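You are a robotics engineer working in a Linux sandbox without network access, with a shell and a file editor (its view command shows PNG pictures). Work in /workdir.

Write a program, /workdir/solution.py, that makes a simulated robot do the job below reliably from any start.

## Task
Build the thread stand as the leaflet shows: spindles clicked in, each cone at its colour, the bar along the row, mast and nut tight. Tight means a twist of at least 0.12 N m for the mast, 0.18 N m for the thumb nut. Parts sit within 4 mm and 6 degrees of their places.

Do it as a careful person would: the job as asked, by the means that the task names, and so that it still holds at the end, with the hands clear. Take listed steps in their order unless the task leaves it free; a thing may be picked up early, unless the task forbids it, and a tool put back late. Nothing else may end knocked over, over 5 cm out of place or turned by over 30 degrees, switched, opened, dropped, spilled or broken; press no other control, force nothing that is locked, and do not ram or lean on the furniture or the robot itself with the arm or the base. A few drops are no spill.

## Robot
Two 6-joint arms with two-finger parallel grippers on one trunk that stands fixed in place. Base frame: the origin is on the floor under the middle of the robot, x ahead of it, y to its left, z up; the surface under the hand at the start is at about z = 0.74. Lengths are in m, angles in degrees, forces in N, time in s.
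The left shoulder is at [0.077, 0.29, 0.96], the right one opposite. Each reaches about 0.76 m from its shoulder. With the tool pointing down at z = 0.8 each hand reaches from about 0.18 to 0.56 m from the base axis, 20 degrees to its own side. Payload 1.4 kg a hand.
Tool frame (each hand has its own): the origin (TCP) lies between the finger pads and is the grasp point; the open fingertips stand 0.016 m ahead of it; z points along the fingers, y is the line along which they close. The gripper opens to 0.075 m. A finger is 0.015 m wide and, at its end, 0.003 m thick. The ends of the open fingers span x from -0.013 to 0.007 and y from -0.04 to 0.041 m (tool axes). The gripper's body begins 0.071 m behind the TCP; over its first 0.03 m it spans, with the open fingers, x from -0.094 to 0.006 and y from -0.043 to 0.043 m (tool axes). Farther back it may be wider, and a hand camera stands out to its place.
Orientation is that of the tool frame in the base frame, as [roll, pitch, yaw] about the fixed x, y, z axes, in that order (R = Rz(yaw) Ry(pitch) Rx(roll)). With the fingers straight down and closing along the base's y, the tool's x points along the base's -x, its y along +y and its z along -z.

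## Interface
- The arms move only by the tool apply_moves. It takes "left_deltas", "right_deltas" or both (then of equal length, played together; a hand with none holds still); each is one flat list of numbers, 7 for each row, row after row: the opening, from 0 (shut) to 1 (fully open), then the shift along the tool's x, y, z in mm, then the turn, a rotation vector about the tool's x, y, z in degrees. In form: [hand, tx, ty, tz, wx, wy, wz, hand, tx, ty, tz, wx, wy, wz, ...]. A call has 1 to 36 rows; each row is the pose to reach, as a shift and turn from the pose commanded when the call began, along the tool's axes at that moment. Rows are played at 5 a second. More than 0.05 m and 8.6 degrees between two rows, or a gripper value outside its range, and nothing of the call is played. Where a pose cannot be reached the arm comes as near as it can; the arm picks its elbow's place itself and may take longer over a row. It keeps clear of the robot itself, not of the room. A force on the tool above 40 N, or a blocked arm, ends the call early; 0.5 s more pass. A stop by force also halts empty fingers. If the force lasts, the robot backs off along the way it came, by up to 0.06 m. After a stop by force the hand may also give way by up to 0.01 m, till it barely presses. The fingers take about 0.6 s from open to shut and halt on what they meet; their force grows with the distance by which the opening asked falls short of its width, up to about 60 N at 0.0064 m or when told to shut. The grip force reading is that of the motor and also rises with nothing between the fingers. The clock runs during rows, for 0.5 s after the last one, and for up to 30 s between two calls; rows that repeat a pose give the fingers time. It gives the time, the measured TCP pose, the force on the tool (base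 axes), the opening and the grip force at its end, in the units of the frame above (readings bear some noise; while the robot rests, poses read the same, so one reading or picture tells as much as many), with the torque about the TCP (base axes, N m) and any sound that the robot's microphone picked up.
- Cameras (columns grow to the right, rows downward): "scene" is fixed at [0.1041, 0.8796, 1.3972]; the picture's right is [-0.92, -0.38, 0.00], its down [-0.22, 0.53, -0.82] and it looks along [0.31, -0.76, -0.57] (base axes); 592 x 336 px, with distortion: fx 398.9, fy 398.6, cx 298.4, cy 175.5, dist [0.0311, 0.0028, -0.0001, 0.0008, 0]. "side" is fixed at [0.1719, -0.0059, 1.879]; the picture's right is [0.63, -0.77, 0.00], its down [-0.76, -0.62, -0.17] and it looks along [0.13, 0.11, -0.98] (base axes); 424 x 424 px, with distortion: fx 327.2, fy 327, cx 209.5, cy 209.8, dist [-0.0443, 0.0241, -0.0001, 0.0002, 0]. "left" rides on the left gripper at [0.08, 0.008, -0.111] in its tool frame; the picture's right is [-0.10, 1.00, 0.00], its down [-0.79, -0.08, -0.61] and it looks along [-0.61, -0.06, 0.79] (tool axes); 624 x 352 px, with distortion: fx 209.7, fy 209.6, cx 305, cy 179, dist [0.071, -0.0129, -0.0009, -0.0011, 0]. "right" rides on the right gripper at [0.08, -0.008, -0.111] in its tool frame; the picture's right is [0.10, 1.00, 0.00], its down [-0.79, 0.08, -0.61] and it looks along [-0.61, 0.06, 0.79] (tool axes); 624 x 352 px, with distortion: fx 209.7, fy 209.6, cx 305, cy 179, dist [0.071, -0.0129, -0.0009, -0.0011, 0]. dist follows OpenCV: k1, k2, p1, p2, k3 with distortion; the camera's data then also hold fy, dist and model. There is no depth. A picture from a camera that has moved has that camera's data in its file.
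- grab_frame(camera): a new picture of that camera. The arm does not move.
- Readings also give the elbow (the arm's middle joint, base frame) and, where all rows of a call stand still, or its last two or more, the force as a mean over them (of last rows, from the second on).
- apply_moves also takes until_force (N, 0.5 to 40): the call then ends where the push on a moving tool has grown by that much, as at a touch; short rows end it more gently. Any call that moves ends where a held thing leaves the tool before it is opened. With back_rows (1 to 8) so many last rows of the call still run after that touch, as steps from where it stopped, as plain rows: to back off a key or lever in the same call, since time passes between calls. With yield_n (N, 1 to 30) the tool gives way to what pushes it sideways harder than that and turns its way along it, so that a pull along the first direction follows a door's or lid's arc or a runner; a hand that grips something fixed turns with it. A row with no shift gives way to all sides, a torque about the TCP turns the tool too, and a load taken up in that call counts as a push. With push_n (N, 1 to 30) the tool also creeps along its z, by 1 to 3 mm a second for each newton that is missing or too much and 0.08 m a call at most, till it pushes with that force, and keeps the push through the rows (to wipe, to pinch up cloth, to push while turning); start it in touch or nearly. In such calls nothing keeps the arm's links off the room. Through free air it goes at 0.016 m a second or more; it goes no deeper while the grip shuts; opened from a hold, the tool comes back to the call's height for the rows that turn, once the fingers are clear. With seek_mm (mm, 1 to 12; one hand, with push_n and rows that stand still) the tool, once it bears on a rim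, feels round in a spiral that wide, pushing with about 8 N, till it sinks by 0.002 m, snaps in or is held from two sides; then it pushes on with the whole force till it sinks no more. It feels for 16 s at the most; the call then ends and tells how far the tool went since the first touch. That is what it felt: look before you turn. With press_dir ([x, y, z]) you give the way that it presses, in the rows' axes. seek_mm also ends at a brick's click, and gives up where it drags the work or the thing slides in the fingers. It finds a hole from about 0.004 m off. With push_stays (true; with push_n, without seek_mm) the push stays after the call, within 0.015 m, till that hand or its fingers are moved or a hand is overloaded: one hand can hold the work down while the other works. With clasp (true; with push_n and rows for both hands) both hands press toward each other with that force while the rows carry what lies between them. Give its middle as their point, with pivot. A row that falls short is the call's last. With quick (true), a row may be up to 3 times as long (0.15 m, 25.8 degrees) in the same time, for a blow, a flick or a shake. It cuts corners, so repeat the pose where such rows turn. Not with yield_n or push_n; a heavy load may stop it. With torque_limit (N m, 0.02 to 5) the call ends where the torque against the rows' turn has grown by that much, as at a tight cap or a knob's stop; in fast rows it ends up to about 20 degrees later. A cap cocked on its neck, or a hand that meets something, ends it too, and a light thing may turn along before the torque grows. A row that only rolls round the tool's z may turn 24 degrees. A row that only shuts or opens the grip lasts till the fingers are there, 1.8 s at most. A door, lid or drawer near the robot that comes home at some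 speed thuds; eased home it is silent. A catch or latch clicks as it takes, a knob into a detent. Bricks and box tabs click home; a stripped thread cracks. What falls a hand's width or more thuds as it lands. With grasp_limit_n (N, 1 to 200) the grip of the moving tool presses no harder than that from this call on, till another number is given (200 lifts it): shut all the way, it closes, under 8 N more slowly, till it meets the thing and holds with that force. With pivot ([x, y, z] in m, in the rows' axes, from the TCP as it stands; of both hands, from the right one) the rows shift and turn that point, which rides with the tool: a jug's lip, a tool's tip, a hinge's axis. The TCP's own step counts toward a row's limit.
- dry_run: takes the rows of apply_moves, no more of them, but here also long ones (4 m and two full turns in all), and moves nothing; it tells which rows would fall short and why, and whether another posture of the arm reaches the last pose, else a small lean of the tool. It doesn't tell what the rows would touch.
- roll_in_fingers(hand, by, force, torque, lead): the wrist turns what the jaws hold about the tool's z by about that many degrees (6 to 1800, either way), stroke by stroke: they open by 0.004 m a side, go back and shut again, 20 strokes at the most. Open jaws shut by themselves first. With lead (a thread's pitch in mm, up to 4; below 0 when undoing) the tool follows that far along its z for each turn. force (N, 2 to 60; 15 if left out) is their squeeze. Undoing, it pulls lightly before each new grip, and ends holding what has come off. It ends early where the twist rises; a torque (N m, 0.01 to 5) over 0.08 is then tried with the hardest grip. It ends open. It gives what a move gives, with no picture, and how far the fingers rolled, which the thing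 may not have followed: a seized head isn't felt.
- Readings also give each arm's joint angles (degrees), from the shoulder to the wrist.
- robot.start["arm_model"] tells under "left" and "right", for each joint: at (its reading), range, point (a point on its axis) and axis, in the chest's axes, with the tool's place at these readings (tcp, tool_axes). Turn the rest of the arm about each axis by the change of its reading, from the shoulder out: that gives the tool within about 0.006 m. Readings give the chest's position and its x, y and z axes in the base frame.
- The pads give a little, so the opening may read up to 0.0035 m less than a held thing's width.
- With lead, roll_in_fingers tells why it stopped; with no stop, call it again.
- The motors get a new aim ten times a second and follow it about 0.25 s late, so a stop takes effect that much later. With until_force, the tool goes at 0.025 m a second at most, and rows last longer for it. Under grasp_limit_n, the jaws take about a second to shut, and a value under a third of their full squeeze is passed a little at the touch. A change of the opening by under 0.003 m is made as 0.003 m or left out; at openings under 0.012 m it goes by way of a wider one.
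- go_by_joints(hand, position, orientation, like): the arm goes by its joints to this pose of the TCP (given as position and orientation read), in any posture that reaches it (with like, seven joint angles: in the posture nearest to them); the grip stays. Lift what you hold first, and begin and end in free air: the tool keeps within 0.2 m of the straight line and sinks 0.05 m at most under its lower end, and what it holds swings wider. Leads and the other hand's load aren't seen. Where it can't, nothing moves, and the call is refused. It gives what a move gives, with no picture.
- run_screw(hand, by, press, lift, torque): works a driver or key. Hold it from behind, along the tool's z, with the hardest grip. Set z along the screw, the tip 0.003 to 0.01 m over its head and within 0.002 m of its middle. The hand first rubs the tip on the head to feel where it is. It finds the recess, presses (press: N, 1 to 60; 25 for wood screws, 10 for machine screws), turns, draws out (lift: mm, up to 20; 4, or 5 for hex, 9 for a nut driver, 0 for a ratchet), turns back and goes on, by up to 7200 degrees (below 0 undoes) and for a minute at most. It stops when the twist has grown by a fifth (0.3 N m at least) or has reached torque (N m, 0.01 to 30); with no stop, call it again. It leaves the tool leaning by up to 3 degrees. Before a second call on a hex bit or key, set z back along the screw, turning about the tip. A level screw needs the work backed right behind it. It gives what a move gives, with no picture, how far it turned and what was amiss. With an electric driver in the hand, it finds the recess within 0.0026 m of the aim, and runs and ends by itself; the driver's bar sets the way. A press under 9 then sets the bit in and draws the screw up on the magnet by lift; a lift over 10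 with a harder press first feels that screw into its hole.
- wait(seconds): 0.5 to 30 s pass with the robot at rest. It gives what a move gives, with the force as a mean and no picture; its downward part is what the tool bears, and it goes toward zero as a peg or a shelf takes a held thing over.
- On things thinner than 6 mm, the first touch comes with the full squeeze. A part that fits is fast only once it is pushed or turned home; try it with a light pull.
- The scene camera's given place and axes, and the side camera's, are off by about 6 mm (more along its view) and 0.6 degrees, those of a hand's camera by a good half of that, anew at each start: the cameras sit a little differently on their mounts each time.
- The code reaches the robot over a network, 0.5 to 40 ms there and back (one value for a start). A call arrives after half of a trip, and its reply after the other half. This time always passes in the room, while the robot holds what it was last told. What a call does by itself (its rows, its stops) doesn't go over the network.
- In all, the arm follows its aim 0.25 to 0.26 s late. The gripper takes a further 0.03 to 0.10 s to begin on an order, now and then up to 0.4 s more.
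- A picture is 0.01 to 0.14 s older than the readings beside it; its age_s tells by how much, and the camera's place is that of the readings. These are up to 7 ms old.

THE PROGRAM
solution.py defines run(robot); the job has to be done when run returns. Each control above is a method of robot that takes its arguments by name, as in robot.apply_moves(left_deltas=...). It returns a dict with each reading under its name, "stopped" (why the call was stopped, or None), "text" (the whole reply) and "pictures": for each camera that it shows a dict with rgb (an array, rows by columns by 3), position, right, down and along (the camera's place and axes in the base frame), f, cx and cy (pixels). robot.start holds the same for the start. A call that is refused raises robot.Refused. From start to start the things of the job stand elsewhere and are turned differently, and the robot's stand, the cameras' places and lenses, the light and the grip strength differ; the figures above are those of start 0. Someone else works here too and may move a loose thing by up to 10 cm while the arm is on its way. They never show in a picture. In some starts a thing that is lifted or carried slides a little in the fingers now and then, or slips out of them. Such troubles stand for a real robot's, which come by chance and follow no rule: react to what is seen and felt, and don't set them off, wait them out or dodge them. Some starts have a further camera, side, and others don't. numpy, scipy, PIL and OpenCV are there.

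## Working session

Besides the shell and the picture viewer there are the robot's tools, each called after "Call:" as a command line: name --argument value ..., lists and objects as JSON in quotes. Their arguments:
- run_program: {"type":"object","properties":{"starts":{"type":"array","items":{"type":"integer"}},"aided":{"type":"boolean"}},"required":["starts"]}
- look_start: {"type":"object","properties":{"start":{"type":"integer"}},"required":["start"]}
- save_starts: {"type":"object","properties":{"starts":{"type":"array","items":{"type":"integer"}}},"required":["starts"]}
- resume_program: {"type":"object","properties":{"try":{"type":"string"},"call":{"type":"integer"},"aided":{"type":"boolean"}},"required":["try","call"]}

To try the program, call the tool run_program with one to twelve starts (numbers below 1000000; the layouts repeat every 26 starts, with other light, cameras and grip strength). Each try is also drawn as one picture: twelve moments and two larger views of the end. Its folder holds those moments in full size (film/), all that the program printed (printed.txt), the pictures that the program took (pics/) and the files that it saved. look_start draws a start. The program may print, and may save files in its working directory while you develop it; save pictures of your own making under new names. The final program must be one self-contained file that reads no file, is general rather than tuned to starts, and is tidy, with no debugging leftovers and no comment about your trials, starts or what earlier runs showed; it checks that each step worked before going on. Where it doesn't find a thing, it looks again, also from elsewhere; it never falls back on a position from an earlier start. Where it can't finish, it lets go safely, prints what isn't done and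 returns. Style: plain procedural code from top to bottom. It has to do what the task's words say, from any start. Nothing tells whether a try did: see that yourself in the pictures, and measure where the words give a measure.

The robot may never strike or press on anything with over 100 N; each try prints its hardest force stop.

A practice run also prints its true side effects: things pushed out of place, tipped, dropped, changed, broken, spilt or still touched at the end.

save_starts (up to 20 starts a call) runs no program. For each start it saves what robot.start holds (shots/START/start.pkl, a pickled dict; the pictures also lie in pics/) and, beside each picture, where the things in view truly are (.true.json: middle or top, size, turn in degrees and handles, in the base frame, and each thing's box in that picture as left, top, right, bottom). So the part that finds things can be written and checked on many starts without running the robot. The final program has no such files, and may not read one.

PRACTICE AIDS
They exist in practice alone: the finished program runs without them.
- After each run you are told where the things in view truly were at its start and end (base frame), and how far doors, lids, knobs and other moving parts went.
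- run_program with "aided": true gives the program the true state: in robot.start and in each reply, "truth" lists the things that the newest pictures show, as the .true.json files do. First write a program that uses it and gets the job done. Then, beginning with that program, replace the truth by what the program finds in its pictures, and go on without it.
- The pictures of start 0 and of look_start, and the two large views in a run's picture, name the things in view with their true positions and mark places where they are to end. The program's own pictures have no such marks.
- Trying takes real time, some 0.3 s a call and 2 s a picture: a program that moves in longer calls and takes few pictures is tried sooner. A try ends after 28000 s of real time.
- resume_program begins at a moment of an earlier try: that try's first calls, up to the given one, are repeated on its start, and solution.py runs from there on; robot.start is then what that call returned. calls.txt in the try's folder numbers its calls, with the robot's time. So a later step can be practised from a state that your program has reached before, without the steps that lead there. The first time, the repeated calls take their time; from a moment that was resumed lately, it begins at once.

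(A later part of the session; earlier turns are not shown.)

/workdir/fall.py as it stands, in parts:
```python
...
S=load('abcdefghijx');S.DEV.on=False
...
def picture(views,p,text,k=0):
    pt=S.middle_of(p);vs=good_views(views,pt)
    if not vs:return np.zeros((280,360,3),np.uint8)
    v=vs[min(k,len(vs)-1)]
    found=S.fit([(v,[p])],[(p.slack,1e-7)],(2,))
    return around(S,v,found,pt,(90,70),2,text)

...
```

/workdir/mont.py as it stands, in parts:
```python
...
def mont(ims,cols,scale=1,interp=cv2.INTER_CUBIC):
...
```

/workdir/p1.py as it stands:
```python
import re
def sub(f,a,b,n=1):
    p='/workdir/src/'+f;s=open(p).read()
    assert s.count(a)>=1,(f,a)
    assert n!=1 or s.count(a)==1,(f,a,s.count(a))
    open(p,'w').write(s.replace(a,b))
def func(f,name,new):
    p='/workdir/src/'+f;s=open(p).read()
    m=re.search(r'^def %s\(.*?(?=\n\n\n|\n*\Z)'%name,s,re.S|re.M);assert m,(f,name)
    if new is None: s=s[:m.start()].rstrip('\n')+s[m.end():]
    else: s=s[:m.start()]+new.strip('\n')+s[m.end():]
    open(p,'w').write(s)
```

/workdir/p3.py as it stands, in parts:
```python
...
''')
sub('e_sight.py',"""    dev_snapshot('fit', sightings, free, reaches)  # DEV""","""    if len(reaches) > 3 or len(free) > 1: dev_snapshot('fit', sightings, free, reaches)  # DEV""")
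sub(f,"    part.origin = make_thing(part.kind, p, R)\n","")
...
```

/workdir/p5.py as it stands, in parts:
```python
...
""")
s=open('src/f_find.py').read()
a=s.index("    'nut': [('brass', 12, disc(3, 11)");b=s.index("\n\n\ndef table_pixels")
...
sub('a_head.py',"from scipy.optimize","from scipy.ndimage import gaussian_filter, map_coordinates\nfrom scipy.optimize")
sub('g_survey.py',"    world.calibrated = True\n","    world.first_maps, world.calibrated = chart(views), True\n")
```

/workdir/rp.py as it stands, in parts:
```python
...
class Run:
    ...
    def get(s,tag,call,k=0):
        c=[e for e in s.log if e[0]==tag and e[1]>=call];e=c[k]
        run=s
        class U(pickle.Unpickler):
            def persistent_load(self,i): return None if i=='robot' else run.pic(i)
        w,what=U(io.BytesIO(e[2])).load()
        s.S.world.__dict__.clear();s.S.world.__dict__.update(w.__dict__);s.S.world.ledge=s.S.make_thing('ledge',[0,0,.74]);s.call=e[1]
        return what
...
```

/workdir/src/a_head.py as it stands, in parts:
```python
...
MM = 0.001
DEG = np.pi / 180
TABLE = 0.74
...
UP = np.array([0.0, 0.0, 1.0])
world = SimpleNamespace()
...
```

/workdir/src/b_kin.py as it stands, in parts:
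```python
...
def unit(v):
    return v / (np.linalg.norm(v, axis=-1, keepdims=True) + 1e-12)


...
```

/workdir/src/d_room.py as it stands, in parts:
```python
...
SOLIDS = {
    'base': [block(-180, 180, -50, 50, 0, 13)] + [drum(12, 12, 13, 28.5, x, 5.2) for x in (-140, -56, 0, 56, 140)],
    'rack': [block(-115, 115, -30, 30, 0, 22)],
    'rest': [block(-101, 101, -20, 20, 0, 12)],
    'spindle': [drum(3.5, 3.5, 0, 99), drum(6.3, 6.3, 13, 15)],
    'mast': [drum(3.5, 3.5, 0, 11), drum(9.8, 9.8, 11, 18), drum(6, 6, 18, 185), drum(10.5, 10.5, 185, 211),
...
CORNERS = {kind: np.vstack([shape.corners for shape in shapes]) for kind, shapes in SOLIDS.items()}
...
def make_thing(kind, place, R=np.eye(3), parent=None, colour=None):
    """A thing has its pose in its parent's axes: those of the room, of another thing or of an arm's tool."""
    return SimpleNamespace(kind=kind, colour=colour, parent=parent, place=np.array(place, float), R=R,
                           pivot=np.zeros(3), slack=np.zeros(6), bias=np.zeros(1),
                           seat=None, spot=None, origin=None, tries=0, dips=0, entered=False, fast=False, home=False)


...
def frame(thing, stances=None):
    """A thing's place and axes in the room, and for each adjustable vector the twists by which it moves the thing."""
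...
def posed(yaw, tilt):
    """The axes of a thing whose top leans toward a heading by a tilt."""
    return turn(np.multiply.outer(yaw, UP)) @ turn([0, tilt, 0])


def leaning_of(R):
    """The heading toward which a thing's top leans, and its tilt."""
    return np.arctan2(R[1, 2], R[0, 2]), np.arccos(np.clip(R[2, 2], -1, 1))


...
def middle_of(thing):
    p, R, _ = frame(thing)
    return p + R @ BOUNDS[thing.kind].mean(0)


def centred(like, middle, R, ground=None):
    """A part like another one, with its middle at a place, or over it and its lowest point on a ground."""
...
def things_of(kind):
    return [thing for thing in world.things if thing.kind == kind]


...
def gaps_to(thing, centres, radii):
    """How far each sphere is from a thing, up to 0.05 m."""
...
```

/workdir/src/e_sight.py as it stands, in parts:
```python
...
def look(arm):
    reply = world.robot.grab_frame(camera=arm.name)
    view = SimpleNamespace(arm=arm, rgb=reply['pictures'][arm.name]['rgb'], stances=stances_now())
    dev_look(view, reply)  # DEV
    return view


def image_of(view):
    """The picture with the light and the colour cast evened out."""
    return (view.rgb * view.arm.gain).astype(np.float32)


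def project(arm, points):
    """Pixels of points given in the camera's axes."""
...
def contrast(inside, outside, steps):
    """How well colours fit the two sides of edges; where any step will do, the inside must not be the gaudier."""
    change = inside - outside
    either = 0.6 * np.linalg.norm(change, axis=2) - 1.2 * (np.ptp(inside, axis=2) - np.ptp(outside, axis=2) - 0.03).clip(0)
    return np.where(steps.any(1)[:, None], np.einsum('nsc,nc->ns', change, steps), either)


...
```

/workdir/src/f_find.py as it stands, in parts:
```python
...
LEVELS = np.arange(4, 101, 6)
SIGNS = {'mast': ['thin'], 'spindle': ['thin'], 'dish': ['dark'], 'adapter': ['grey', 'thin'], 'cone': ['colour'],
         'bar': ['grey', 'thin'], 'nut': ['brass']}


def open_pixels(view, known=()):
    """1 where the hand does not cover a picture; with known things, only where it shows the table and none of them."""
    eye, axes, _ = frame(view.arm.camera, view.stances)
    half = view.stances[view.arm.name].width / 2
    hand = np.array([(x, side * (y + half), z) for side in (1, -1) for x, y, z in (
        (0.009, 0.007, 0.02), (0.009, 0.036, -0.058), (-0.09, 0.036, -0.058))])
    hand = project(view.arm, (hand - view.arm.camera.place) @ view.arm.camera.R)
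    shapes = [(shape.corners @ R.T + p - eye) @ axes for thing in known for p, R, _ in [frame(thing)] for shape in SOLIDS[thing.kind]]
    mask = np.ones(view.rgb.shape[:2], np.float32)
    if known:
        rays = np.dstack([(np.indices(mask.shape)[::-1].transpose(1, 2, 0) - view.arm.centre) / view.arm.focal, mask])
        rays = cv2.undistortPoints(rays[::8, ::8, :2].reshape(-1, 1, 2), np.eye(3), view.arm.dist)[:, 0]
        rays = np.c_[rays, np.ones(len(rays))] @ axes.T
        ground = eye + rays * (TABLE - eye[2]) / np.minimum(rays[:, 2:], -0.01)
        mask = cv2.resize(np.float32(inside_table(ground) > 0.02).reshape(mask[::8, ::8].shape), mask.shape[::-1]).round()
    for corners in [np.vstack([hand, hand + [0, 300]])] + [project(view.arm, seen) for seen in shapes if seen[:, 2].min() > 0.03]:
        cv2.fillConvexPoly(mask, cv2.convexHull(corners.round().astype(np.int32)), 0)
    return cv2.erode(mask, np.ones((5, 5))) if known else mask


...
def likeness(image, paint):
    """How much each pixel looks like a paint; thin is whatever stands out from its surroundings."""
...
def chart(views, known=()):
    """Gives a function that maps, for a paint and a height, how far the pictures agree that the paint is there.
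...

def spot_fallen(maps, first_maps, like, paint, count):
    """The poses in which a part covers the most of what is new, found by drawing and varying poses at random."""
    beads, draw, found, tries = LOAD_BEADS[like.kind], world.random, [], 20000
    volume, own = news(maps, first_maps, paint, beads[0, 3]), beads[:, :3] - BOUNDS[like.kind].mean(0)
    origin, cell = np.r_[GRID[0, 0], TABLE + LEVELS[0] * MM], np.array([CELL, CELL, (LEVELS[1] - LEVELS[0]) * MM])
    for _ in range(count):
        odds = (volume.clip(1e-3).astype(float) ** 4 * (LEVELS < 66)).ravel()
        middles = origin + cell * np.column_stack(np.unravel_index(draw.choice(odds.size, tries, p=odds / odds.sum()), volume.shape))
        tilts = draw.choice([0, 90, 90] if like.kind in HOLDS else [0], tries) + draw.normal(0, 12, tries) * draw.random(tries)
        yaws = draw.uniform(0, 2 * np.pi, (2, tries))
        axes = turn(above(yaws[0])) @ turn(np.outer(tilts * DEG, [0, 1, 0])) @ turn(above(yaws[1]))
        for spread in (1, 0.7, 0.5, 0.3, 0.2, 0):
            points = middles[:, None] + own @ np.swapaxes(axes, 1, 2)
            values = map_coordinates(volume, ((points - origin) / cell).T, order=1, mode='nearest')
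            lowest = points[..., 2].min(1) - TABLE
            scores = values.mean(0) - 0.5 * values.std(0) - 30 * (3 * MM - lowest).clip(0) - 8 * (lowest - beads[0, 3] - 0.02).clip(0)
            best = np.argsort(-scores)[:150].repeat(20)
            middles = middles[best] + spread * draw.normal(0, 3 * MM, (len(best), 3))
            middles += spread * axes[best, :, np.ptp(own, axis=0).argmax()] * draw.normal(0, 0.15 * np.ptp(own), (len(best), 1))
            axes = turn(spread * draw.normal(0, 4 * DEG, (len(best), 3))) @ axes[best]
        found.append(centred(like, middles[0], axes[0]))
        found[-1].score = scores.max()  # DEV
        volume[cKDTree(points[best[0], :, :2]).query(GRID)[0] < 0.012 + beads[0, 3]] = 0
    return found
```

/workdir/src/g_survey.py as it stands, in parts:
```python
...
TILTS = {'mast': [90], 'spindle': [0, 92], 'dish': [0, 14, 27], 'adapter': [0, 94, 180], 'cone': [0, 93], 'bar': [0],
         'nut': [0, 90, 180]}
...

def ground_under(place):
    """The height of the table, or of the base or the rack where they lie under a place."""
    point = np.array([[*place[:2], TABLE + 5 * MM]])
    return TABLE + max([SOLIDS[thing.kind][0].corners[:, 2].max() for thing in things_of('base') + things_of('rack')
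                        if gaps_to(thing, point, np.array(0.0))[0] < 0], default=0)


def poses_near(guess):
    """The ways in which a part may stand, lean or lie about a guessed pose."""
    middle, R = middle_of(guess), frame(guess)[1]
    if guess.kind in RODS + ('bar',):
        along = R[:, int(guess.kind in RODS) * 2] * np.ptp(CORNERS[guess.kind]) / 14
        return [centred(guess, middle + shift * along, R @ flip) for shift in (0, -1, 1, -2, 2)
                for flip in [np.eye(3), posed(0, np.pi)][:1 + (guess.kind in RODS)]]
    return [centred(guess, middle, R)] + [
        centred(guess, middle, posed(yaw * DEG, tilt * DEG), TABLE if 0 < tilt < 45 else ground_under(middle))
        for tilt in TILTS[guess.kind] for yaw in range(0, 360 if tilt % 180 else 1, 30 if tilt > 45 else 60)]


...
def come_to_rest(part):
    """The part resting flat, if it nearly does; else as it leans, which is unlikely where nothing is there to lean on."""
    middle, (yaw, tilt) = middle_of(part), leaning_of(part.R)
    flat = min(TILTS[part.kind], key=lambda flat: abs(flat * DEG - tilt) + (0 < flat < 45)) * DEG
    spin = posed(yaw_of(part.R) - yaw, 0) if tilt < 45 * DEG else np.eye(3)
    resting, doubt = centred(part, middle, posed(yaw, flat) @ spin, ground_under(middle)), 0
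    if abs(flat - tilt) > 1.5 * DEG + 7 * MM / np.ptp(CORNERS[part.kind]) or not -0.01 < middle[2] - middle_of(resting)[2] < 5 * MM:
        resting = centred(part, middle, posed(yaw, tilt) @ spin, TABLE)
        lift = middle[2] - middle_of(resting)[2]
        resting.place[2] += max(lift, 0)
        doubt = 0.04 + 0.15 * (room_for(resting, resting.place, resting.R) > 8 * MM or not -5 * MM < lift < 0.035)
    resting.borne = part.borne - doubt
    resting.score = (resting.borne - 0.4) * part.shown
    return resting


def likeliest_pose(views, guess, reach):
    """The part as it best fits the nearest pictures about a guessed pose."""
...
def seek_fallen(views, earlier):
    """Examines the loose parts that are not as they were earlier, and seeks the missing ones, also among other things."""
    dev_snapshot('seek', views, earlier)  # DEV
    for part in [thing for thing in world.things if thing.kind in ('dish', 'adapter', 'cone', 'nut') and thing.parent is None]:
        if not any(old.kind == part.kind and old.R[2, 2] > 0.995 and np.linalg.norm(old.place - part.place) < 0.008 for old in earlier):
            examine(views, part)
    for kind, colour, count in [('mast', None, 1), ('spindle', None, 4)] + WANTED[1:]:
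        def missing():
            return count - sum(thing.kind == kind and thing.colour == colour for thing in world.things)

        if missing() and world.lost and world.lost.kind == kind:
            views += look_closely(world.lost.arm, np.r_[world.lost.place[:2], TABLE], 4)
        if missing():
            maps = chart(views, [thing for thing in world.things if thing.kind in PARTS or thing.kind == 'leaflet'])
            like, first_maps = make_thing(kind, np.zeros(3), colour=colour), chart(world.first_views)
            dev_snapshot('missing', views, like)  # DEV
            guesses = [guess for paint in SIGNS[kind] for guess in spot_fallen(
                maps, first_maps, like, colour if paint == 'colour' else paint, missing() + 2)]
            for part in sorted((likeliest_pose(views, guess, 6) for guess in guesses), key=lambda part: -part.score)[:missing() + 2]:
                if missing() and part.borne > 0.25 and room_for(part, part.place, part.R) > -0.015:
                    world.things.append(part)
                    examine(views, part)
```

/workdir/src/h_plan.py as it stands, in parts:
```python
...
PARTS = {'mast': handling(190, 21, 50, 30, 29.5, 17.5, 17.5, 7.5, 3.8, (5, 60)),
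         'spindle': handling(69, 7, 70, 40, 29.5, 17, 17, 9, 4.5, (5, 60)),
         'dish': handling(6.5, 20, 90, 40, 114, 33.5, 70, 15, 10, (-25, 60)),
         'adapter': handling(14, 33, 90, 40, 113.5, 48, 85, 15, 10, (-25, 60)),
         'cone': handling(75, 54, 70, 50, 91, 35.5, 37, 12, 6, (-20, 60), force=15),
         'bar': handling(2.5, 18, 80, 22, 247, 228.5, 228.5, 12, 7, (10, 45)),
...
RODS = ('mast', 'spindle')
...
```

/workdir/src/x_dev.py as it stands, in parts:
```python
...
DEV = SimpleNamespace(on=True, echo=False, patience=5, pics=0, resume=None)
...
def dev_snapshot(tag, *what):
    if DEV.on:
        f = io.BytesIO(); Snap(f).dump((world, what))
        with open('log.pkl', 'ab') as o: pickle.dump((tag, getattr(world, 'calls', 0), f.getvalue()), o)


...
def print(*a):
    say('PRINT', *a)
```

View /workdir/v/a.png

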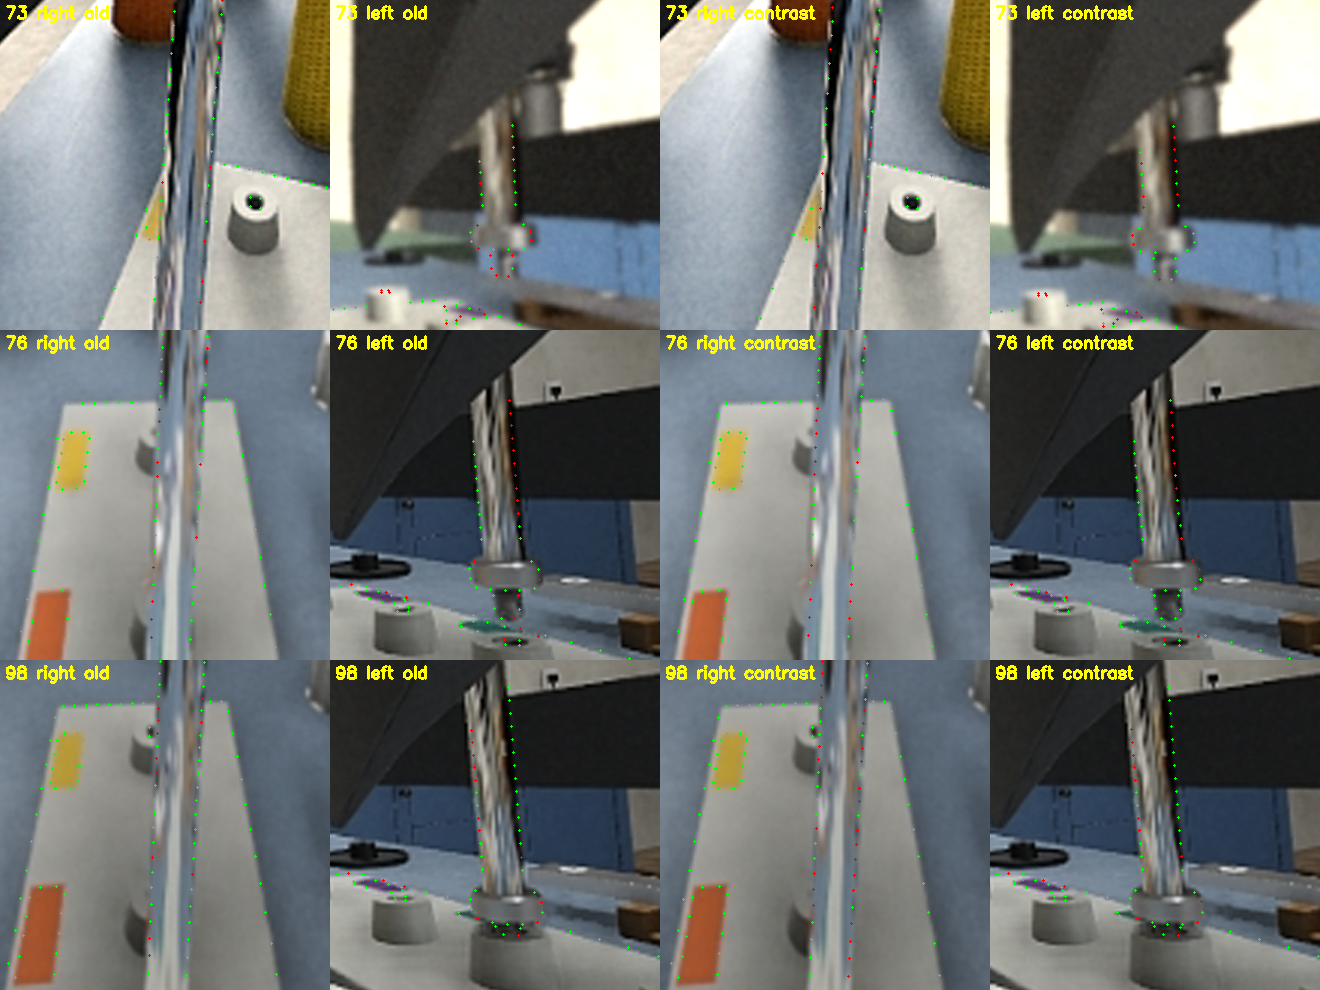

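```bash
cd /workdir; export OMP_NUM_THREADS=1 OPENBLAS_NUM_THREADS=1; cat > /tmp/e.py <<'E'
from p1 import *
sub('e_sight.py',"1.2 * (np.ptp(inside, axis=2) - np.ptp(outside, axis=2) - 0.03).clip(0)","1.5 * (np.ptp(inside, axis=2) - np.ptp(outside, axis=2) - 0.06).clip(0)")
open('/workdir/src/f_find.py','a').write('''

def grain_of(view):
    """The lines in a picture: for each pixel a complex number with twice their angle, as large as they are clear."""
    image = cv2.GaussianBlur(image_of(view), (0, 0), 0.7)
    slope = cv2.Sobel(image, -1, 1, 0) + 1j * cv2.Sobel(image, -1, 0, 1)
    return -gaussian_filter((slope ** 2).sum(2), 2) / (gaussian_filter((np.abs(slope) ** 2).sum(2), 2) + 0.05)


def streaks(views):
    """Gives a function that tells, for each piece of each of many lines, how far the pictures show such a line there."""
    pictures = [(view.arm, *frame(view.arm.camera, view.stances)[:2], np.pad(grain_of(view), 1), np.pad(open_pixels(view) > 0, 1))
                for view in views]

    def shown(points):
        total, weights = 0, 12
        for arm, eye, axes, grain, uncovered in pictures:
            seen = ((points - eye) @ axes).astype(np.float32)
            pixels = project(arm, seen)
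            run, at = np.diff(pixels @ [1, 1j]), ((pixels[:, 1:] + pixels[:, :-1]) / 2 + 1.5).astype(int)
            at = at[..., 1].clip(0, len(grain) - 1), at[..., 0].clip(0, len(grain[0]) - 1)
            weight = uncovered[at] * (seen[:, 1:, 2] > 0.05) / ((seen[:, 1:] ** 2).sum(2) + 0.03)
            total, weights = total + weight * np.abs(grain[at]) * np.cos(np.angle(grain[at] * run.conj() ** 2)).clip(0) ** 6, weights + weight
        return total / weights
    return shown


def draw_rods(view, known, count):
    """Points and directions of rods that lie, lean or stand so as to explain the lines in a picture."""
    draw, grain, (eye, axes, _) = world.random, grain_of(view), frame(view.arm.camera, view.stances)
    odds = (np.abs(grain).astype(float) ** 4 * open_pixels(view, known) + 1e-9).ravel()
    rows, columns = np.unravel_index(draw.choice(odds.size, count, p=odds / odds.sum()), grain.shape)
    angles = np.angle(grain[rows, columns]) / 2
    rays = rays_through(view, np.c_[columns, rows])
    across = np.cross(rays, rays_through(view, np.c_[columns + np.cos(angles), rows + np.sin(angles)]))
    level = unit(np.cross(across, UP))
    points = eye + rays * ((TABLE + 4 * MM + 0.06 * draw.random(count) ** 2 - eye[2]) / np.minimum(rays[:, 2], -0.01))[:, None]
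    return points, unit(level + unit(np.cross(across, level)) * 0.15 * draw.standard_cauchy((count, 1)))


def spot_rods(views, like, count):
    """The poses in which a rod explains the most lines that were not there at first, found by drawing and varying them."""
    known = [thing for thing in world.things if thing.kind in PARTS or thing.kind == 'leaflet']
    draw, now, at_first, found = world.random, streaks(views), streaks(world.first_views), []
    stations = np.linspace(-0.45, 0.45, 8)[:, None] * np.ptp(CORNERS[like.kind])

    def rate(middles, ways, before):
        points = middles[:, None] + ways[:, None] * stations
        values = now(points) - (before * at_first(points) if before else 0)
        lowest = points[..., 2].min(1) - TABLE
        return values.mean(1) - 0.5 * values.std(1) - 30 * (3 * MM - lowest).clip(0) - 8 * (lowest - 0.045).clip(0)

    seeds = []
    for view in views:
        middles, ways = draw_rods(view, known, 6000)
        middles += ways * draw.uniform(-1, 1, (len(ways), 1)) * stations[-1]
        best = np.argsort(-rate(middles, ways, 0))[:600]
        seeds.append((middles[best], ways[best]))
    seeds = [np.vstack(values) for values in zip(*seeds)]
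    scores = rate(*seeds, 0.8)
    for _ in range(count):
        best = np.argsort(-scores)[:60]
        middles, ways = seeds[0][best], seeds[1][best]
        for spread in (1, 0.7, 0.5, 0.3, 0.2):
            middles, ways = middles.repeat(25, 0), ways.repeat(25, 0)
            middles += spread * (draw.normal(0, 3 * MM, ways.shape) + ways * draw.normal(0, 0.3 * stations[-1], (len(ways), 1)))
            ways = unit(ways + spread * draw.normal(0, 4 * DEG, ways.shape))
            rates = rate(middles, ways, 0.8)
            best = np.argsort(-rates)[:60]
            middles, ways = middles[best], ways[best]
        found.append(centred(like, middles[0], posed(np.arctan2(ways[0, 1], ways[0, 0]), np.arccos(ways[0, 2]))))
        found[-1].score = rates.max()  # DEV
        scores[(cKDTree(middles[0] + ways[0] * stations).query(seeds[0])[0] < 0.03) & (np.abs(seeds[1] @ ways[0]) > 0.9)] = -1
    return found
''')
sub('f_find.py','''def open_pixels(''','''def rays_through(view, pixels):
    """The directions in the room in which a picture's pixels look."""
    rays = cv2.undistortPoints(((pixels - view.arm.centre) / view.arm.focal).reshape(-1, 1, 2), np.eye(3), view.arm.dist)[:, 0]
    return np.c_[rays, np.ones(len(rays))] @ frame(view.arm.camera, view.stances)[1].T


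def open_pixels(''')
sub('f_find.py','''        rays = np.dstack([(np.indices(mask.shape)[::-1].transpose(1, 2, 0) - view.arm.centre) / view.arm.focal, mask])
        rays = cv2.undistortPoints(rays[::8, ::8, :2].reshape(-1, 1, 2), np.eye(3), view.arm.dist)[:, 0]
        rays = np.c_[rays, np.ones(len(rays))] @ axes.T
''','''        rays = rays_through(view, np.indices(mask.shape)[::-1, ::8, ::8].transpose(1, 2, 0))
''')
E
PYTHONPATH=. python3 /tmp/e.py; cat > w23.py <<'E'
"rod finder on harness snapshots"
from fall import *
import resource
def case(n,c,kinds,ims):
    R=Run(n if '_' in n else '052_start'+n,S)
    views,like=R.get('missing',c)
    if like.kind!=kinds[-1]:
        k=0
        while like.kind!=kinds[-1]: k+=1;views,like=R.get('missing',c,k)
    for kind in kinds:
        if kind=='mast' and S.things_of('mast'): continue
        t=time.time();like=S.make_thing(kind,np.zeros(3));guesses=S.spot_rods(views,like,3);t1=time.time()-t
        parts=[S.likeliest_pose(views,g,6) for g in guesses]
        print(n,c,kind,'%.0fs'%t1,' | '.join('%.2f %s %s b%.2f s%.0f'%(g.score,(S.middle_of(p)*1000).round().astype(int),(np.array(S.leaning_of(p.R))/S.DEG).round().astype(int),p.borne,p.score) for g,p in zip(guesses,parts)),flush=True)
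        p=max(parts,key=lambda p:p.score);S.world.things.append(p)
        if kind==kinds[-1]: ims.append(picture(views,p,'%s %s %.2f'%(n,kind,p.borne)))
if __name__=='__main__':
    ims=[]
    for a in sys.argv[2:]:
        n,c=a.split(',');case(n,int(c),['mast'] if int(c)<200 else ['mast','spindle'],ims)
    cv2.imwrite('v/%s.png'%sys.argv[1],mont(ims,4));print(resource.getrusage(0).ru_maxrss/1000)
E
python3 w23.py a 13,80 14,80 15,80 16,80 18,80 19,80 22,80 24,80 > /tmp/a.txt & python3 w23.py b 14,290 18,340 21,280 22,300 13,280 15,310 16,260 19,260 > /tmp/b.txt; wait; cat /tmp/a.txt /tmp/b.txt
```

```text
13 80 mast 5s 0.42 [ 675 -143  821] [20 58] b0.58 s32 | 0.37 [ 692 -168  752] [91 91] b0.22 s-30 | 0.34 [586   7 829] [-155   48] b0.20 s-32
14 80 mast 4s 0.31 [ 484 -119  751] [84 90] b0.36 s-3 | 0.33 [641  15 772] [-103   84] b0.42 s3 | 0.32 [ 608 -240  769] [-25 101] b0.51 s19
15 80 mast 4s 0.35 [488  24 766] [35 99] b0.46 s11 | 0.26 [371  61 751] [90 90] b0.32 s-3 | 0.26 [283  34 754] [-88  92] b0.35 s-4
16 80 mast 4s 0.39 [ 486 -114  772] [32 90] b0.54 s25 | 0.37 [352 -50 810] [124  54] b0.17 s-34 | 0.32 [361 -54 795] [92 82] b0.20 s-33
18 80 mast 4s 0.37 [494  99 764] [89 90] b0.23 s-31 | 0.35 [492 116 765] [-102   81] b0.22 s-24 | 0.32 [501 106 758] [95 86] b0.28 s-11
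19 80 mast 4s 0.37 [539   3 772] [50 90] b0.49 s12 | 0.23 [367  81 756] [-88  93] b0.24 s-16 | 0.24 [550 130 775] [80 97] b0.33 s-9
22 80 mast 4s 0.33 [ 656 -117  772] [-96  80] b0.30 s-18 | 0.31 [ 691 -105  765] [-98  81] b0.33 s-12 | 0.32 [610 -97 829] [-70 108] b0.15 s-43
24 80 mast 5s 0.40 [ 373 -161  759] [52 86] b0.35 s-8 | 0.37 [ 377 -153  763] [51 95] b0.40 s-0 | 0.34 [661 -65 815] [161  52] b0.35 s-7
402.172
14 290 mast 5s 0.32 [491 -11 752] [84 89] b0.32 s-4 | 0.28 [ 390 -147  751] [87 89] b0.26 s-15 | 0.30 [483 -96 751] [85 90] b0.34 s-8
14 290 spindle 4s 0.66 [ 542 -146  758] [-5 72] b0.54 s12 | 0.51 [ 563 -223  782] [-24 101] b0.57 s16 | 0.42 [ 529 -144  755] [177 103] b0.55 s11
18 340 mast 4s 0.43 [607 -14 779] [-150   73] b0.39 s-3 | 0.39 [528 -90 750] [-89  90] b0.25 s-26 | 0.36 [490 -67 789] [-64 102] b0.18 s-50
18 340 spindle 4s 0.58 [612 -18 768] [ 33 104] b0.68 s15 | 0.41 [ 524 -128  765] [-67 101] b0.26 s-14 | 0.40 [709  -8 766] [90 90] b0.42 s3
21 280 spindle 4s 0.38 [672 183 745] [87 92] b0.63 s24 | 0.37 [675 211 745] [-93  92] b0.66 s29 | 0.35 [671 172 745] [-95  92] b0.65 s27
22 300 spindle 6s 0.71 [ 607 -188  751] [-125   90] b0.63 s23 | 0.69 [ 450 -129  758] [47 92] b0.63 s24 | 0.43 [715 -62 745] [-92  92] b0.45 s5
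13 280 mast 5s 0.35 [585 -57 790] [106  83] b0.24 s-24 | 0.34 [763 133 864] [ 1 27] b0.33 s-9 | 0.31 [445 -24 751] [-94  90] b0.49 s7
13 280 spindle 5s 0.68 [447  71 758] [152  92] b0.72 s37 | 0.49 [561  18 794] [-75  96] b0.21 s-16 | 0.41 [569   2 767] [-76  92] b0.61 s11
15 310 mast 5s 0.36 [486  21 770] [ 32 102] b0.65 s33 | 0.32 [669 -58 792] [-72  98] b0.36 s-4 | 0.28 [374 142 752] [90 91] b0.30 s-9
15 310 spindle 5s 0.68 [293  -4 758] [178  92] b0.72 s35 | 0.42 [662 -43 788] [96 89] b0.25 s-14 | 0.39 [670 -43 785] [-106   83] b0.32 s-7
16 260 mast 5s 0.46 [ 479 -121  760] [-147   96] b0.35 s-6 | 0.43 [ 479 -110  778] [29 97] b0.45 s7 | 0.35 [613  79 750] [90 90] b0.27 s-22
16 260 spindle 5s 0.64 [ 459 -132  767] [-146   92] b0.65 s13 | 0.59 [377 -61 758] [-174   92] b0.75 s38 | 0.40 [209   8 781] [90 90] b0.15 s-23
19 260 mast 8s 0.44 [528  -2 772] [53 90] b0.43 s4 | 0.43 [536 -10 754] [48 92] b0.42 s2 | 0.35 [366  93 752] [-90  89] b0.27 s-14
19 260 spindle 8s 0.75 [445 102 745] [154  92] b0.55 s15 | 0.56 [491 -42 770] [54 89] b0.54 s14 | 0.44 [610 151 751] [84 98] b0.34 s-6
406.028
```

```bash
cd /workdir; python3 -c "
import cv2,numpy as np
a,b=cv2.imread('v/a.png'),cv2.imread('v/b.png');cv2.imwrite('v/a.png',np.vstack([a,b]))"
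```

```text
(no output)
```

View /workdir/v/a.png

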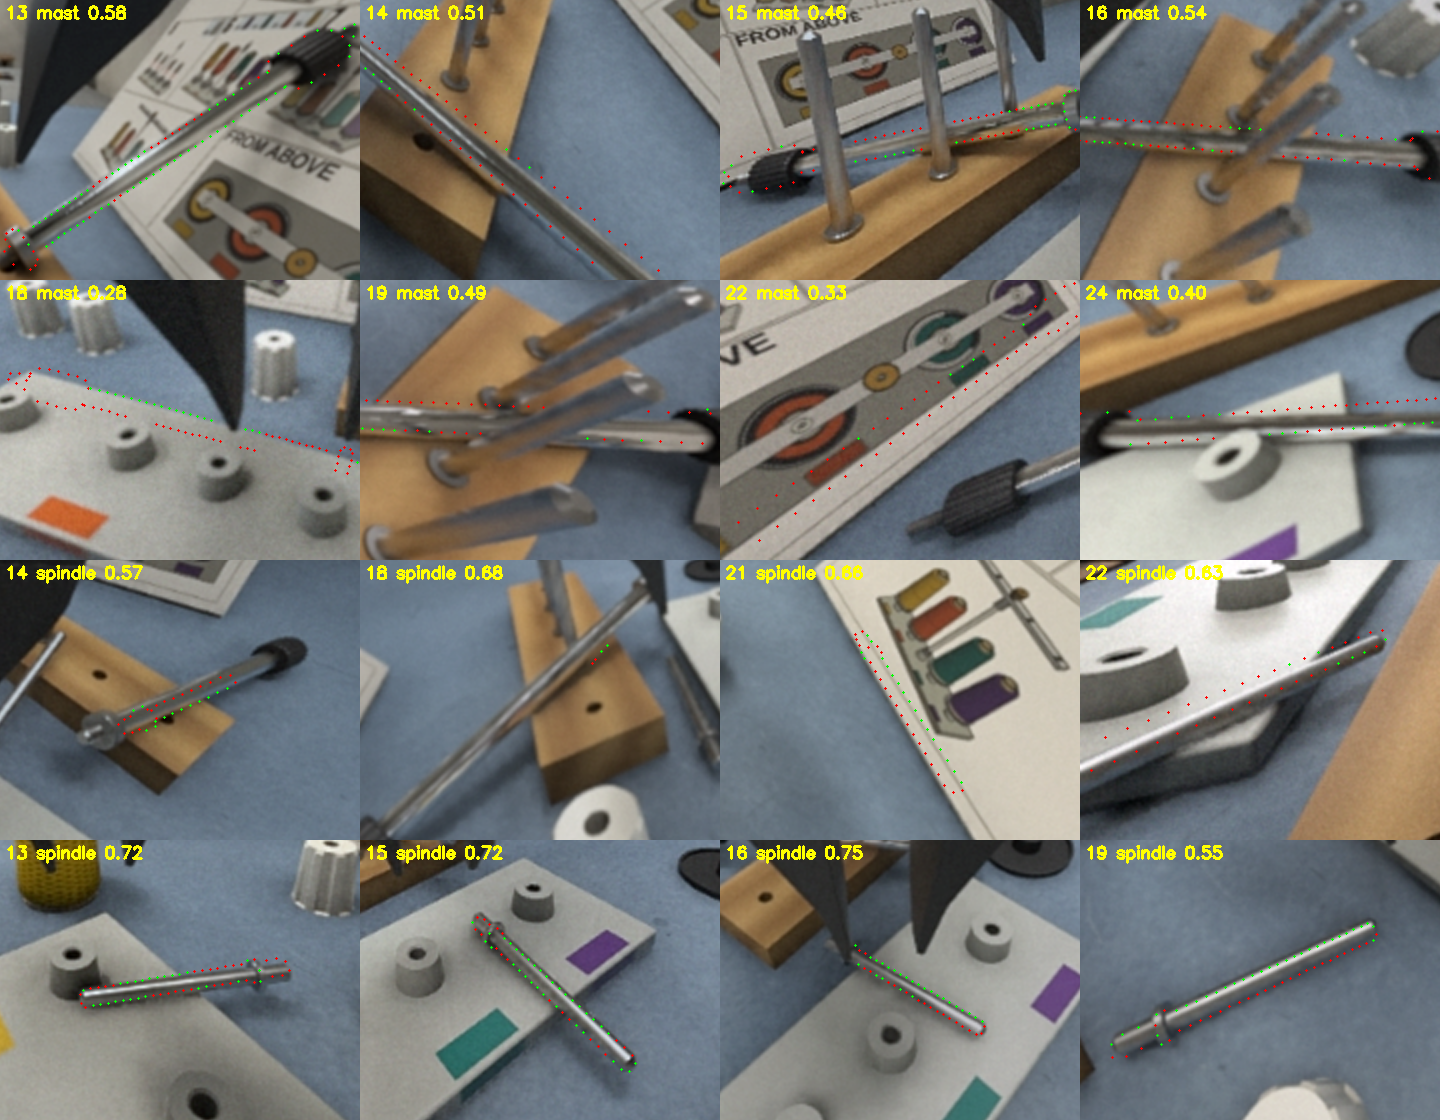

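```bash
cd /workdir; export OMP_NUM_THREADS=1 OPENBLAS_NUM_THREADS=1; cat > /tmp/e.py <<'E'
from p1 import *
func('f_find.py','grain_of','''def grain_of(view):
    """For each pixel: how clearly lines show in it, twice their angle, how dark it is and whether it is uncovered."""
    image = cv2.GaussianBlur(image_of(view), (0, 0), 0.7)
    slope = cv2.Sobel(image, -1, 1, 0) + 1j * cv2.Sobel(image, -1, 0, 1)
    grain = -gaussian_filter((slope ** 2).sum(2), 2) / (gaussian_filter((np.abs(slope) ** 2).sum(2), 2) + 0.05)
    return np.dstack([np.abs(grain), np.angle(grain), gaussian_filter(likeness(image, 'dark'), 2), open_pixels(view)])
''')
func('f_find.py','streaks','''def streaks(views):
    """Gives a function that tells, for each piece of each of many lines, how far the pictures show a line there, and darkness."""
    pictures = [(view.arm, *frame(view.arm.camera, view.stances)[:2],
                 np.pad((40 * grain_of(view)).round().astype(np.int8), [(1, 1), (1, 1), (0, 0)])) for view in views]

    def shown(points):
        total, weights = 0, 12
        for arm, eye, axes, grain in pictures:
            seen = ((points - eye) @ axes).astype(np.float32)
            pixels = project(arm, seen)
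            at = ((pixels[:, 1:] + pixels[:, :-1]) / 2 + 1.5).astype(int).clip(0, np.array(grain.shape[1::-1]) - 1)
            clear, angle, dark, uncovered = np.moveaxis(grain[at[..., 1], at[..., 0]], 2, 0) / np.float32(40)
            along = np.cos(angle - 2 * np.angle(np.diff(pixels @ [1, 1j]))).clip(0) ** 6
            weight = uncovered * (seen[:, 1:, 2] > 0.05) / ((seen[:, 1:] ** 2).sum(2) + 0.03)
            total, weights = total + weight * [clear * along, dark], weights + weight
        return total / weights
    return shown
''')
func('f_find.py','draw_rods','''def draw_rods(view, count):
    """Points and directions of rods that lie, lean or stand so as to explain the lines in a picture."""
    draw, grain, eye = world.random, grain_of(view), frame(view.arm.camera, view.stances)[0]
    odds = (grain[..., 0].astype(float) ** 4 * open_pixels(view, things_of('leaflet') + things_of('cone')) + 1e-9).ravel()
    rows, columns = np.unravel_index(draw.choice(odds.size, count, p=odds / odds.sum()), grain.shape[:2])
    angles, rays = grain[rows, columns, 1] / 2, rays_through(view, np.c_[columns, rows])
    across = np.cross(rays, rays_through(view, np.c_[columns + np.cos(angles), rows + np.sin(angles)]))
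    level = unit(np.cross(across, UP))
    points = eye + rays * ((TABLE + 4 * MM + 0.06 * draw.random(count) ** 2 - eye[2]) / np.minimum(rays[:, 2], -0.01))[:, None]
    return points, unit(level * draw.choice([1, -1], (count, 1)) + unit(np.cross(across, level)) * 0.15 * draw.standard_cauchy((count, 1)))
''')
func('f_find.py','spot_rods','''def spot_rods(views, like, count):
    """The poses in which a rod explains the most lines that were not there at first, found by drawing and varying them."""
    draw, now, at_first, found = world.random, streaks(views), streaks(world.first_views), []
    stations = np.linspace(-0.43, 0.43, 8)[:, None] * np.ptp(CORNERS[like.kind])

    def rate(middles, ways, thoroughly=True):
        points = middles[:, None] + ways[:, None] * stations
        lines, dark = now(points) - (0.6 * at_first(points) if thoroughly else 0)
        gaps = np.min([gaps_to(thing, points, np.array(0.012 * (thing.kind == 'leaflet'))) for thing in world.things], 0)
        lowest, head = points[..., 2].min(1) - TABLE, (dark[:, -1] - dark[:, :-2].mean(1)) * (like.kind == 'mast')
        return (lines.mean(1) - 0.5 * lines.std(1) + 0.4 * head - 0.4 * (1 - gaps / (3 * MM)).clip(0, 1).mean(1)
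                - 30 * (3 * MM - lowest).clip(0) - 8 * (lowest - 0.045).clip(0))

    seeds = []
    for view in views:
        middles, ways = draw_rods(view, 8000)
        middles += ways * draw.uniform(-1, 1, (len(ways), 1)) * stations[-1]
        best = np.argsort(-rate(middles, ways, False))[:500]
        seeds.append((middles[best], ways[best]))
    seeds = [np.vstack(values) for values in zip(*seeds)]
    scores = rate(*seeds)
    for _ in range(count):
        best = np.argsort(-scores)[:200]
        middles, ways = seeds[0][best], seeds[1][best]
        for spread in (1, 1, 0.7, 0.5, 0.3, 0.2):
            middles, ways = middles.repeat(20, 0), ways.repeat(20, 0)
            middles += spread * (draw.normal(0, 3 * MM, ways.shape) + ways * draw.normal(0, 0.3 * stations[-1], (len(ways), 1)))
            ways = unit(ways + spread * draw.normal(0, 4 * DEG, ways.shape))
            rates = rate(middles, ways)
            best = np.argsort(-rates)[:100]
            middles, ways = middles[best], ways[best]
        found.append(centred(like, middles[0], posed(np.arctan2(ways[0, 1], ways[0, 0]), np.arccos(ways[0, 2]))))
        found[-1].score = rates.max()  # DEV
        axis = np.linspace(middles[0] + ways[0] * stations[0] * 2, middles[0] + ways[0] * stations[-1] * 2, 30)
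        scores[(cKDTree(axis).query(seeds[0])[0] < 0.03) & (np.abs(seeds[1] @ ways[0]) > 0.9)] = -1
    return found
''')
E
PYTHONPATH=. python3 /tmp/e.py; sed -i "s/' | '.join('%.2f %s %s b%.2f s%.0f'%(g.score,/' | '.join('%.2f %s %s b%.2f s%.0f'%(g.score,/" w23.py; python3 w23.py a 13,80 14,80 15,80 16,80 18,80 19,80 22,80 24,80 > /tmp/a.txt & python3 w23.py b 14,290 18,340 21,280 22,300 13,280 15,310 16,260 19,260 > /tmp/b.txt; wait; cat /tmp/a.txt /tmp/b.txt | sed 's/  */ /g;s/\[ /[/g'
```

```text
13 80 mast 9s 0.44 [535 -98 756] [103 91] b0.29 s-15 | 0.51 [648 -176 781] [82 103] b0.10 s-59 | 0.40 [669 -136 750] [-91 90] b0.36 s-9
14 80 mast 9s 0.48 [598 -236 770] [-24 102] b0.52 s20 | 0.44 [487 -80 756] [84 87] b0.20 s-9 | 0.46 [671 -191 790] [-111 70] b0.25 s-25
15 80 mast 8s 0.61 [485 20 770] [32 102] b0.56 s28 | 0.45 [570 175 750] [93 90] b0.47 s7 | 0.40 [379 58 750] [90 90] b0.39 s-1
16 80 mast 7s 0.59 [486 -115 772] [33 90] b0.57 s30 | 0.44 [391 -35 766] [79 98] b0.24 s-20 | 0.43 [369 -55 789] [-89 95] b0.23 s-27
18 80 mast 8s 0.46 [508 14 752] [-89 89] b0.35 s-5 | 0.51 [600 -17 773] [33 103] b0.44 s7 | 0.47 [494 121 764] [82 96] b0.20 s-30
19 80 mast 7s 0.55 [535 -5 772] [49 90] b0.54 s20 | 0.46 [588 144 758] [-90 90] b0.51 s13 | 0.45 [567 152 774] [-82 96] b0.37 s-4
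22 80 mast 7s 0.58 [570 -152 764] [40 98] b0.45 s9 | 0.51 [580 -122 778] [28 107] b0.31 s-18 | 0.42 [669 -84 763] [87 98] b0.31 s-15
24 80 mast 9s 0.66 [376 -157 764] [52 90] b0.48 s12 | 0.59 [369 -150 780] [48 98] b0.36 s-7 | 0.47 [431 -169 768] [104 80] b0.23 s-21
375.472
14 290 mast 10s 0.46 [398 -45 752] [-94 89] b0.35 s-8 | 0.43 [496 -45 750] [85 90] b0.42 s1 | 0.43 [608 -238 769] [-25 101] b0.58 s27
14 290 spindle 9s 0.66 [541 -145 757] [-4 75] b0.57 s14 | 0.46 [492 -33 758] [-96 92] b0.63 s14 | 0.41 [581 -82 767] [-101 92] b0.52 s10
18 340 mast 8s 0.69 [605 -13 778] [31 107] b0.42 s5 | 0.60 [613 16 785] [12 111] b0.30 s-22 | 0.64 [608 -15 771] [34 103] b0.45 s10
18 340 spindle 8s 0.56 [644 -4 757] [-142 77] b0.69 s4 | 0.49 [518 -15 745] [-92 92] b0.59 s14 | 0.47 [710 -54 767] [-89 91] b0.44 s4
21 280 spindle 8s 0.57 [526 156 782] [98 88] b0.59 s18 | 0.44 [662 179 745] [-91 92] b0.47 s8 | 0.38 [507 31 778] [92 93] b0.42 s1
22 300 spindle 11s 0.69 [451 -131 758] [47 92] b0.67 s27 | 0.66 [619 -177 745] [55 92] b0.71 s23 | 0.49 [672 -174 754] [-91 88] b0.58 s18
13 280 mast 9s 0.45 [447 -47 764] [-93 90] b0.32 s-14 | 0.43 [532 -95 750] [-76 90] b0.42 s2 | 0.40 [571 -30 781] [-75 95] b0.27 s-18
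13 280 spindle 9s 0.68 [447 71 758] [152 92] b0.65 s30 | 0.50 [564 -15 786] [104 85] b0.18 s-16 | 0.46 [442 -49 758] [87 92] b0.47 s5
15 310 mast 9s 0.65 [486 20 770] [31 102] b0.64 s33 | 0.55 [583 -37 750] [-75 90] b0.48 s10 | 0.51 [575 9 750] [94 90] b0.47 s8
15 310 spindle 9s 0.68 [294 -3 758] [178 92] b0.67 s30 | 0.43 [386 84 788] [91 92] b0.28 s-15 | 0.43 [578 -42 761] [89 95] b0.40 s0
16 260 mast 9s 0.76 [484 -115 772] [32 90] b0.61 s28 | 0.66 [476 -109 780] [27 97] b0.39 s-1 | 0.55 [592 38 762] [78 96] b0.25 s-28
16 260 spindle 10s 0.59 [377 -62 758] [-173 92] b0.73 s37 | 0.58 [450 -146 767] [29 92] b0.70 s5 | 0.57 [445 -130 778] [32 92] b0.54 s9
19 260 mast 13s 0.67 [534 -3 772] [49 90] b0.59 s28 | 0.62 [505 -10 772] [-135 90] b0.30 s-16 | 0.55 [584 156 758] [93 91] b0.34 s-9
19 260 spindle 12s 0.75 [447 100 745] [-26 92] b0.55 s14 | 0.55 [491 -44 768] [55 87] b0.58 s14 | 0.49 [574 119 775] [-90 90] b0.54 s14
384.14
```

```bash
cd /workdir; export OMP_NUM_THREADS=1 OPENBLAS_NUM_THREADS=1; cat > /tmp/e.py <<'E'
from p1 import *
sub('f_find.py',"""SIGNS = {'mast': ['thin'], 'spindle': ['thin'], 'dish': ['dark'], 'adapter': ['grey', 'thin'], 'cone': ['colour'],
         'bar': ['grey', 'thin'], 'nut': ['brass']}""","""SIGNS = {'dish': ['dark'], 'adapter': ['grey', 'thin'], 'cone': ['colour'], 'bar': ['grey', 'thin'], 'nut': ['brass']}""")
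sub('f_find.py',"def spot_fallen(maps, first_maps, like, paint, count):","def spot_patches(maps, first_maps, like, paint, count):")
open('/workdir/src/f_find.py','a').write('''

def spot_fallen(views, like, count):
    """Guesses of where a missing part has got to."""
    if like.kind in RODS:
        return spot_rods(views, like, count + 1)
    maps = chart(views, [thing for thing in world.things if thing.kind in PARTS or thing.kind == 'leaflet'])
    return [guess for paint in SIGNS[like.kind]
            for guess in spot_patches(maps, chart(world.first_views), like, like.colour or paint, count)]
''')
sub('g_survey.py',"""            maps = chart(views, [thing for thing in world.things if thing.kind in PARTS or thing.kind == 'leaflet'])
            like, first_maps = make_thing(kind, np.zeros(3), colour=colour), chart(world.first_views)
            dev_snapshot('missing', views, like)  # DEV
            guesses = [guess for paint in SIGNS[kind] for guess in spot_fallen(
                maps, first_maps, like, colour if paint == 'colour' else paint, missing() + 2)]
            for part in sorted((likeliest_pose(views, guess, 6) for guess in guesses), key=lambda part: -part.score)[:missing() + 2]:
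""","""            like = make_thing(kind, np.zeros(3), colour=colour)
            dev_snapshot('missing', views, like)  # DEV
            parts = [likeliest_pose(views, guess, 12 if colour else 6) for guess in spot_fallen(views, like, missing() + 2)]
            for part in sorted(parts, key=lambda part: -part.score)[:missing() + 2]:
""")
func('g_survey.py','ground_under','''def grounds_near(place, within):
    """The height of the table, and those of the base and the rack where they come this near to a place."""
    point = np.array([[*place[:2], TABLE + 5 * MM]])
    return [TABLE] + [TABLE + SOLIDS[thing.kind][0].corners[:, 2].max() for thing in things_of('base') + things_of('rack')
                      if gaps_to(thing, point, np.array(0.0))[0] < within]
''')
sub('g_survey.py',"""        centred(guess, middle, posed(yaw * DEG, tilt * DEG), TABLE if 0 < tilt < 45 else ground_under(middle))
        for tilt in TILTS[guess.kind] for yaw in range(0, 360 if tilt % 180 else 1, 30 if tilt > 45 else 60)]""",
"""        centred(guess, middle, posed(yaw * DEG, tilt * DEG), ground) for tilt in TILTS[guess.kind]
        for yaw in range(0, 360 if tilt % 180 else 1, 30 if tilt > 45 else 60)
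        for ground in ([TABLE] if 0 < tilt < 45 else grounds_near(middle, 0.02))]""")
sub('g_survey.py',"centred(part, middle, posed(yaw, flat) @ spin, ground_under(middle)), 0","centred(part, middle, posed(yaw, flat) @ spin, max(grounds_near(middle, 0))), 0")
E
PYTHONPATH=. python3 /tmp/e.py; cat > w24.py <<'E'
"fallen cones etc. on harness snapshots"
from fall import *
def case(n,c,kind,ims):
    R=Run(n if '_' in n else '052_start'+n,S);k=0
    views,like=R.get('missing',c)
    while like.kind!=kind: k+=1;views,like=R.get('missing',c,k)
    t=time.time();guesses=S.spot_fallen(views,like,2)
    parts=[S.likeliest_pose(views,g,12 if like.colour else 6) for g in guesses]
    print(n,R.call,kind,'%.0fs'%(time.time()-t),' | '.join('%s %.2f %s %s b%.2f s%.0f'%((S.middle_of(g)*1000).round().astype(int),g.score,(S.middle_of(p)*1000).round().astype(int),(np.array(S.leaning_of(p.R))/S.DEG).round().astype(int),p.borne,p.score) for g,p in zip(guesses,parts)),flush=True)
    p=max(parts,key=lambda p:p.score);ims.append(picture(views,p,'%s %s %.2f'%(n,kind,p.borne)))
ims=[]
for a in sys.argv[3:]:
    n,c=a.split(',');case(n,int(c),sys.argv[2],ims)
cv2.imwrite('v/%s.png'%sys.argv[1],mont(ims,4))
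E
grep -c "pose cone" runs/052*/log.txt | tr '\n' ' '; python3 w24.py a cone 16,640 16,700 16,770 > /tmp/a.txt & python3 w24.py b cone 19,770 19,860 > /tmp/b.txt; wait; cat /tmp/a.txt /tmp/b.txt | sed 's/  */ /g;s/\[ /[/g'
```

```text
runs/052_start13/log.txt:0 runs/052_start14/log.txt:0 runs/052_start15/log.txt:1 runs/052_start16/log.txt:10 runs/052_start17/log.txt:2 runs/052_start18/log.txt:0 runs/052_start19/log.txt:8 runs/052_start20/log.txt:7 runs/052_start21/log.txt:0 runs/052_start22/log.txt:0 runs/052_start23/log.txt:1 runs/052_start24/log.txt:1 16 697 cone 10s [296 129 801] 0.73 [297 143 768] [85 93] b0.12 s-21 | [249 192 758] 0.25 [246 195 768] [-2 93] b0.16 s-21
16 767 cone 11s [296 121 801] 0.70 [293 123 778] [26 93] b0.21 s-29 | [235 51 753] 0.31 [233 49 768] [-61 93] b0.12 s-20
16 810 cone 12s [303 112 799] 0.68 [297 116 785] [-163 87] b0.68 s24 | [243 172 758] 0.29 [238 169 768] [-61 93] b0.11 s-30
19 830 cone 11s [509 311 785] 0.65 [513 311 768] [-83 93] b0.75 s38 | [550 341 743] 0.28 [531 345 768] [-173 93] b0.18 s-22
19 905 cone 11s [495 283 786] 0.64 [500 289 768] [-81 93] b0.63 s29 | [538 316 744] 0.26 [538 319 768] [2 93] b0.16 s-39
```

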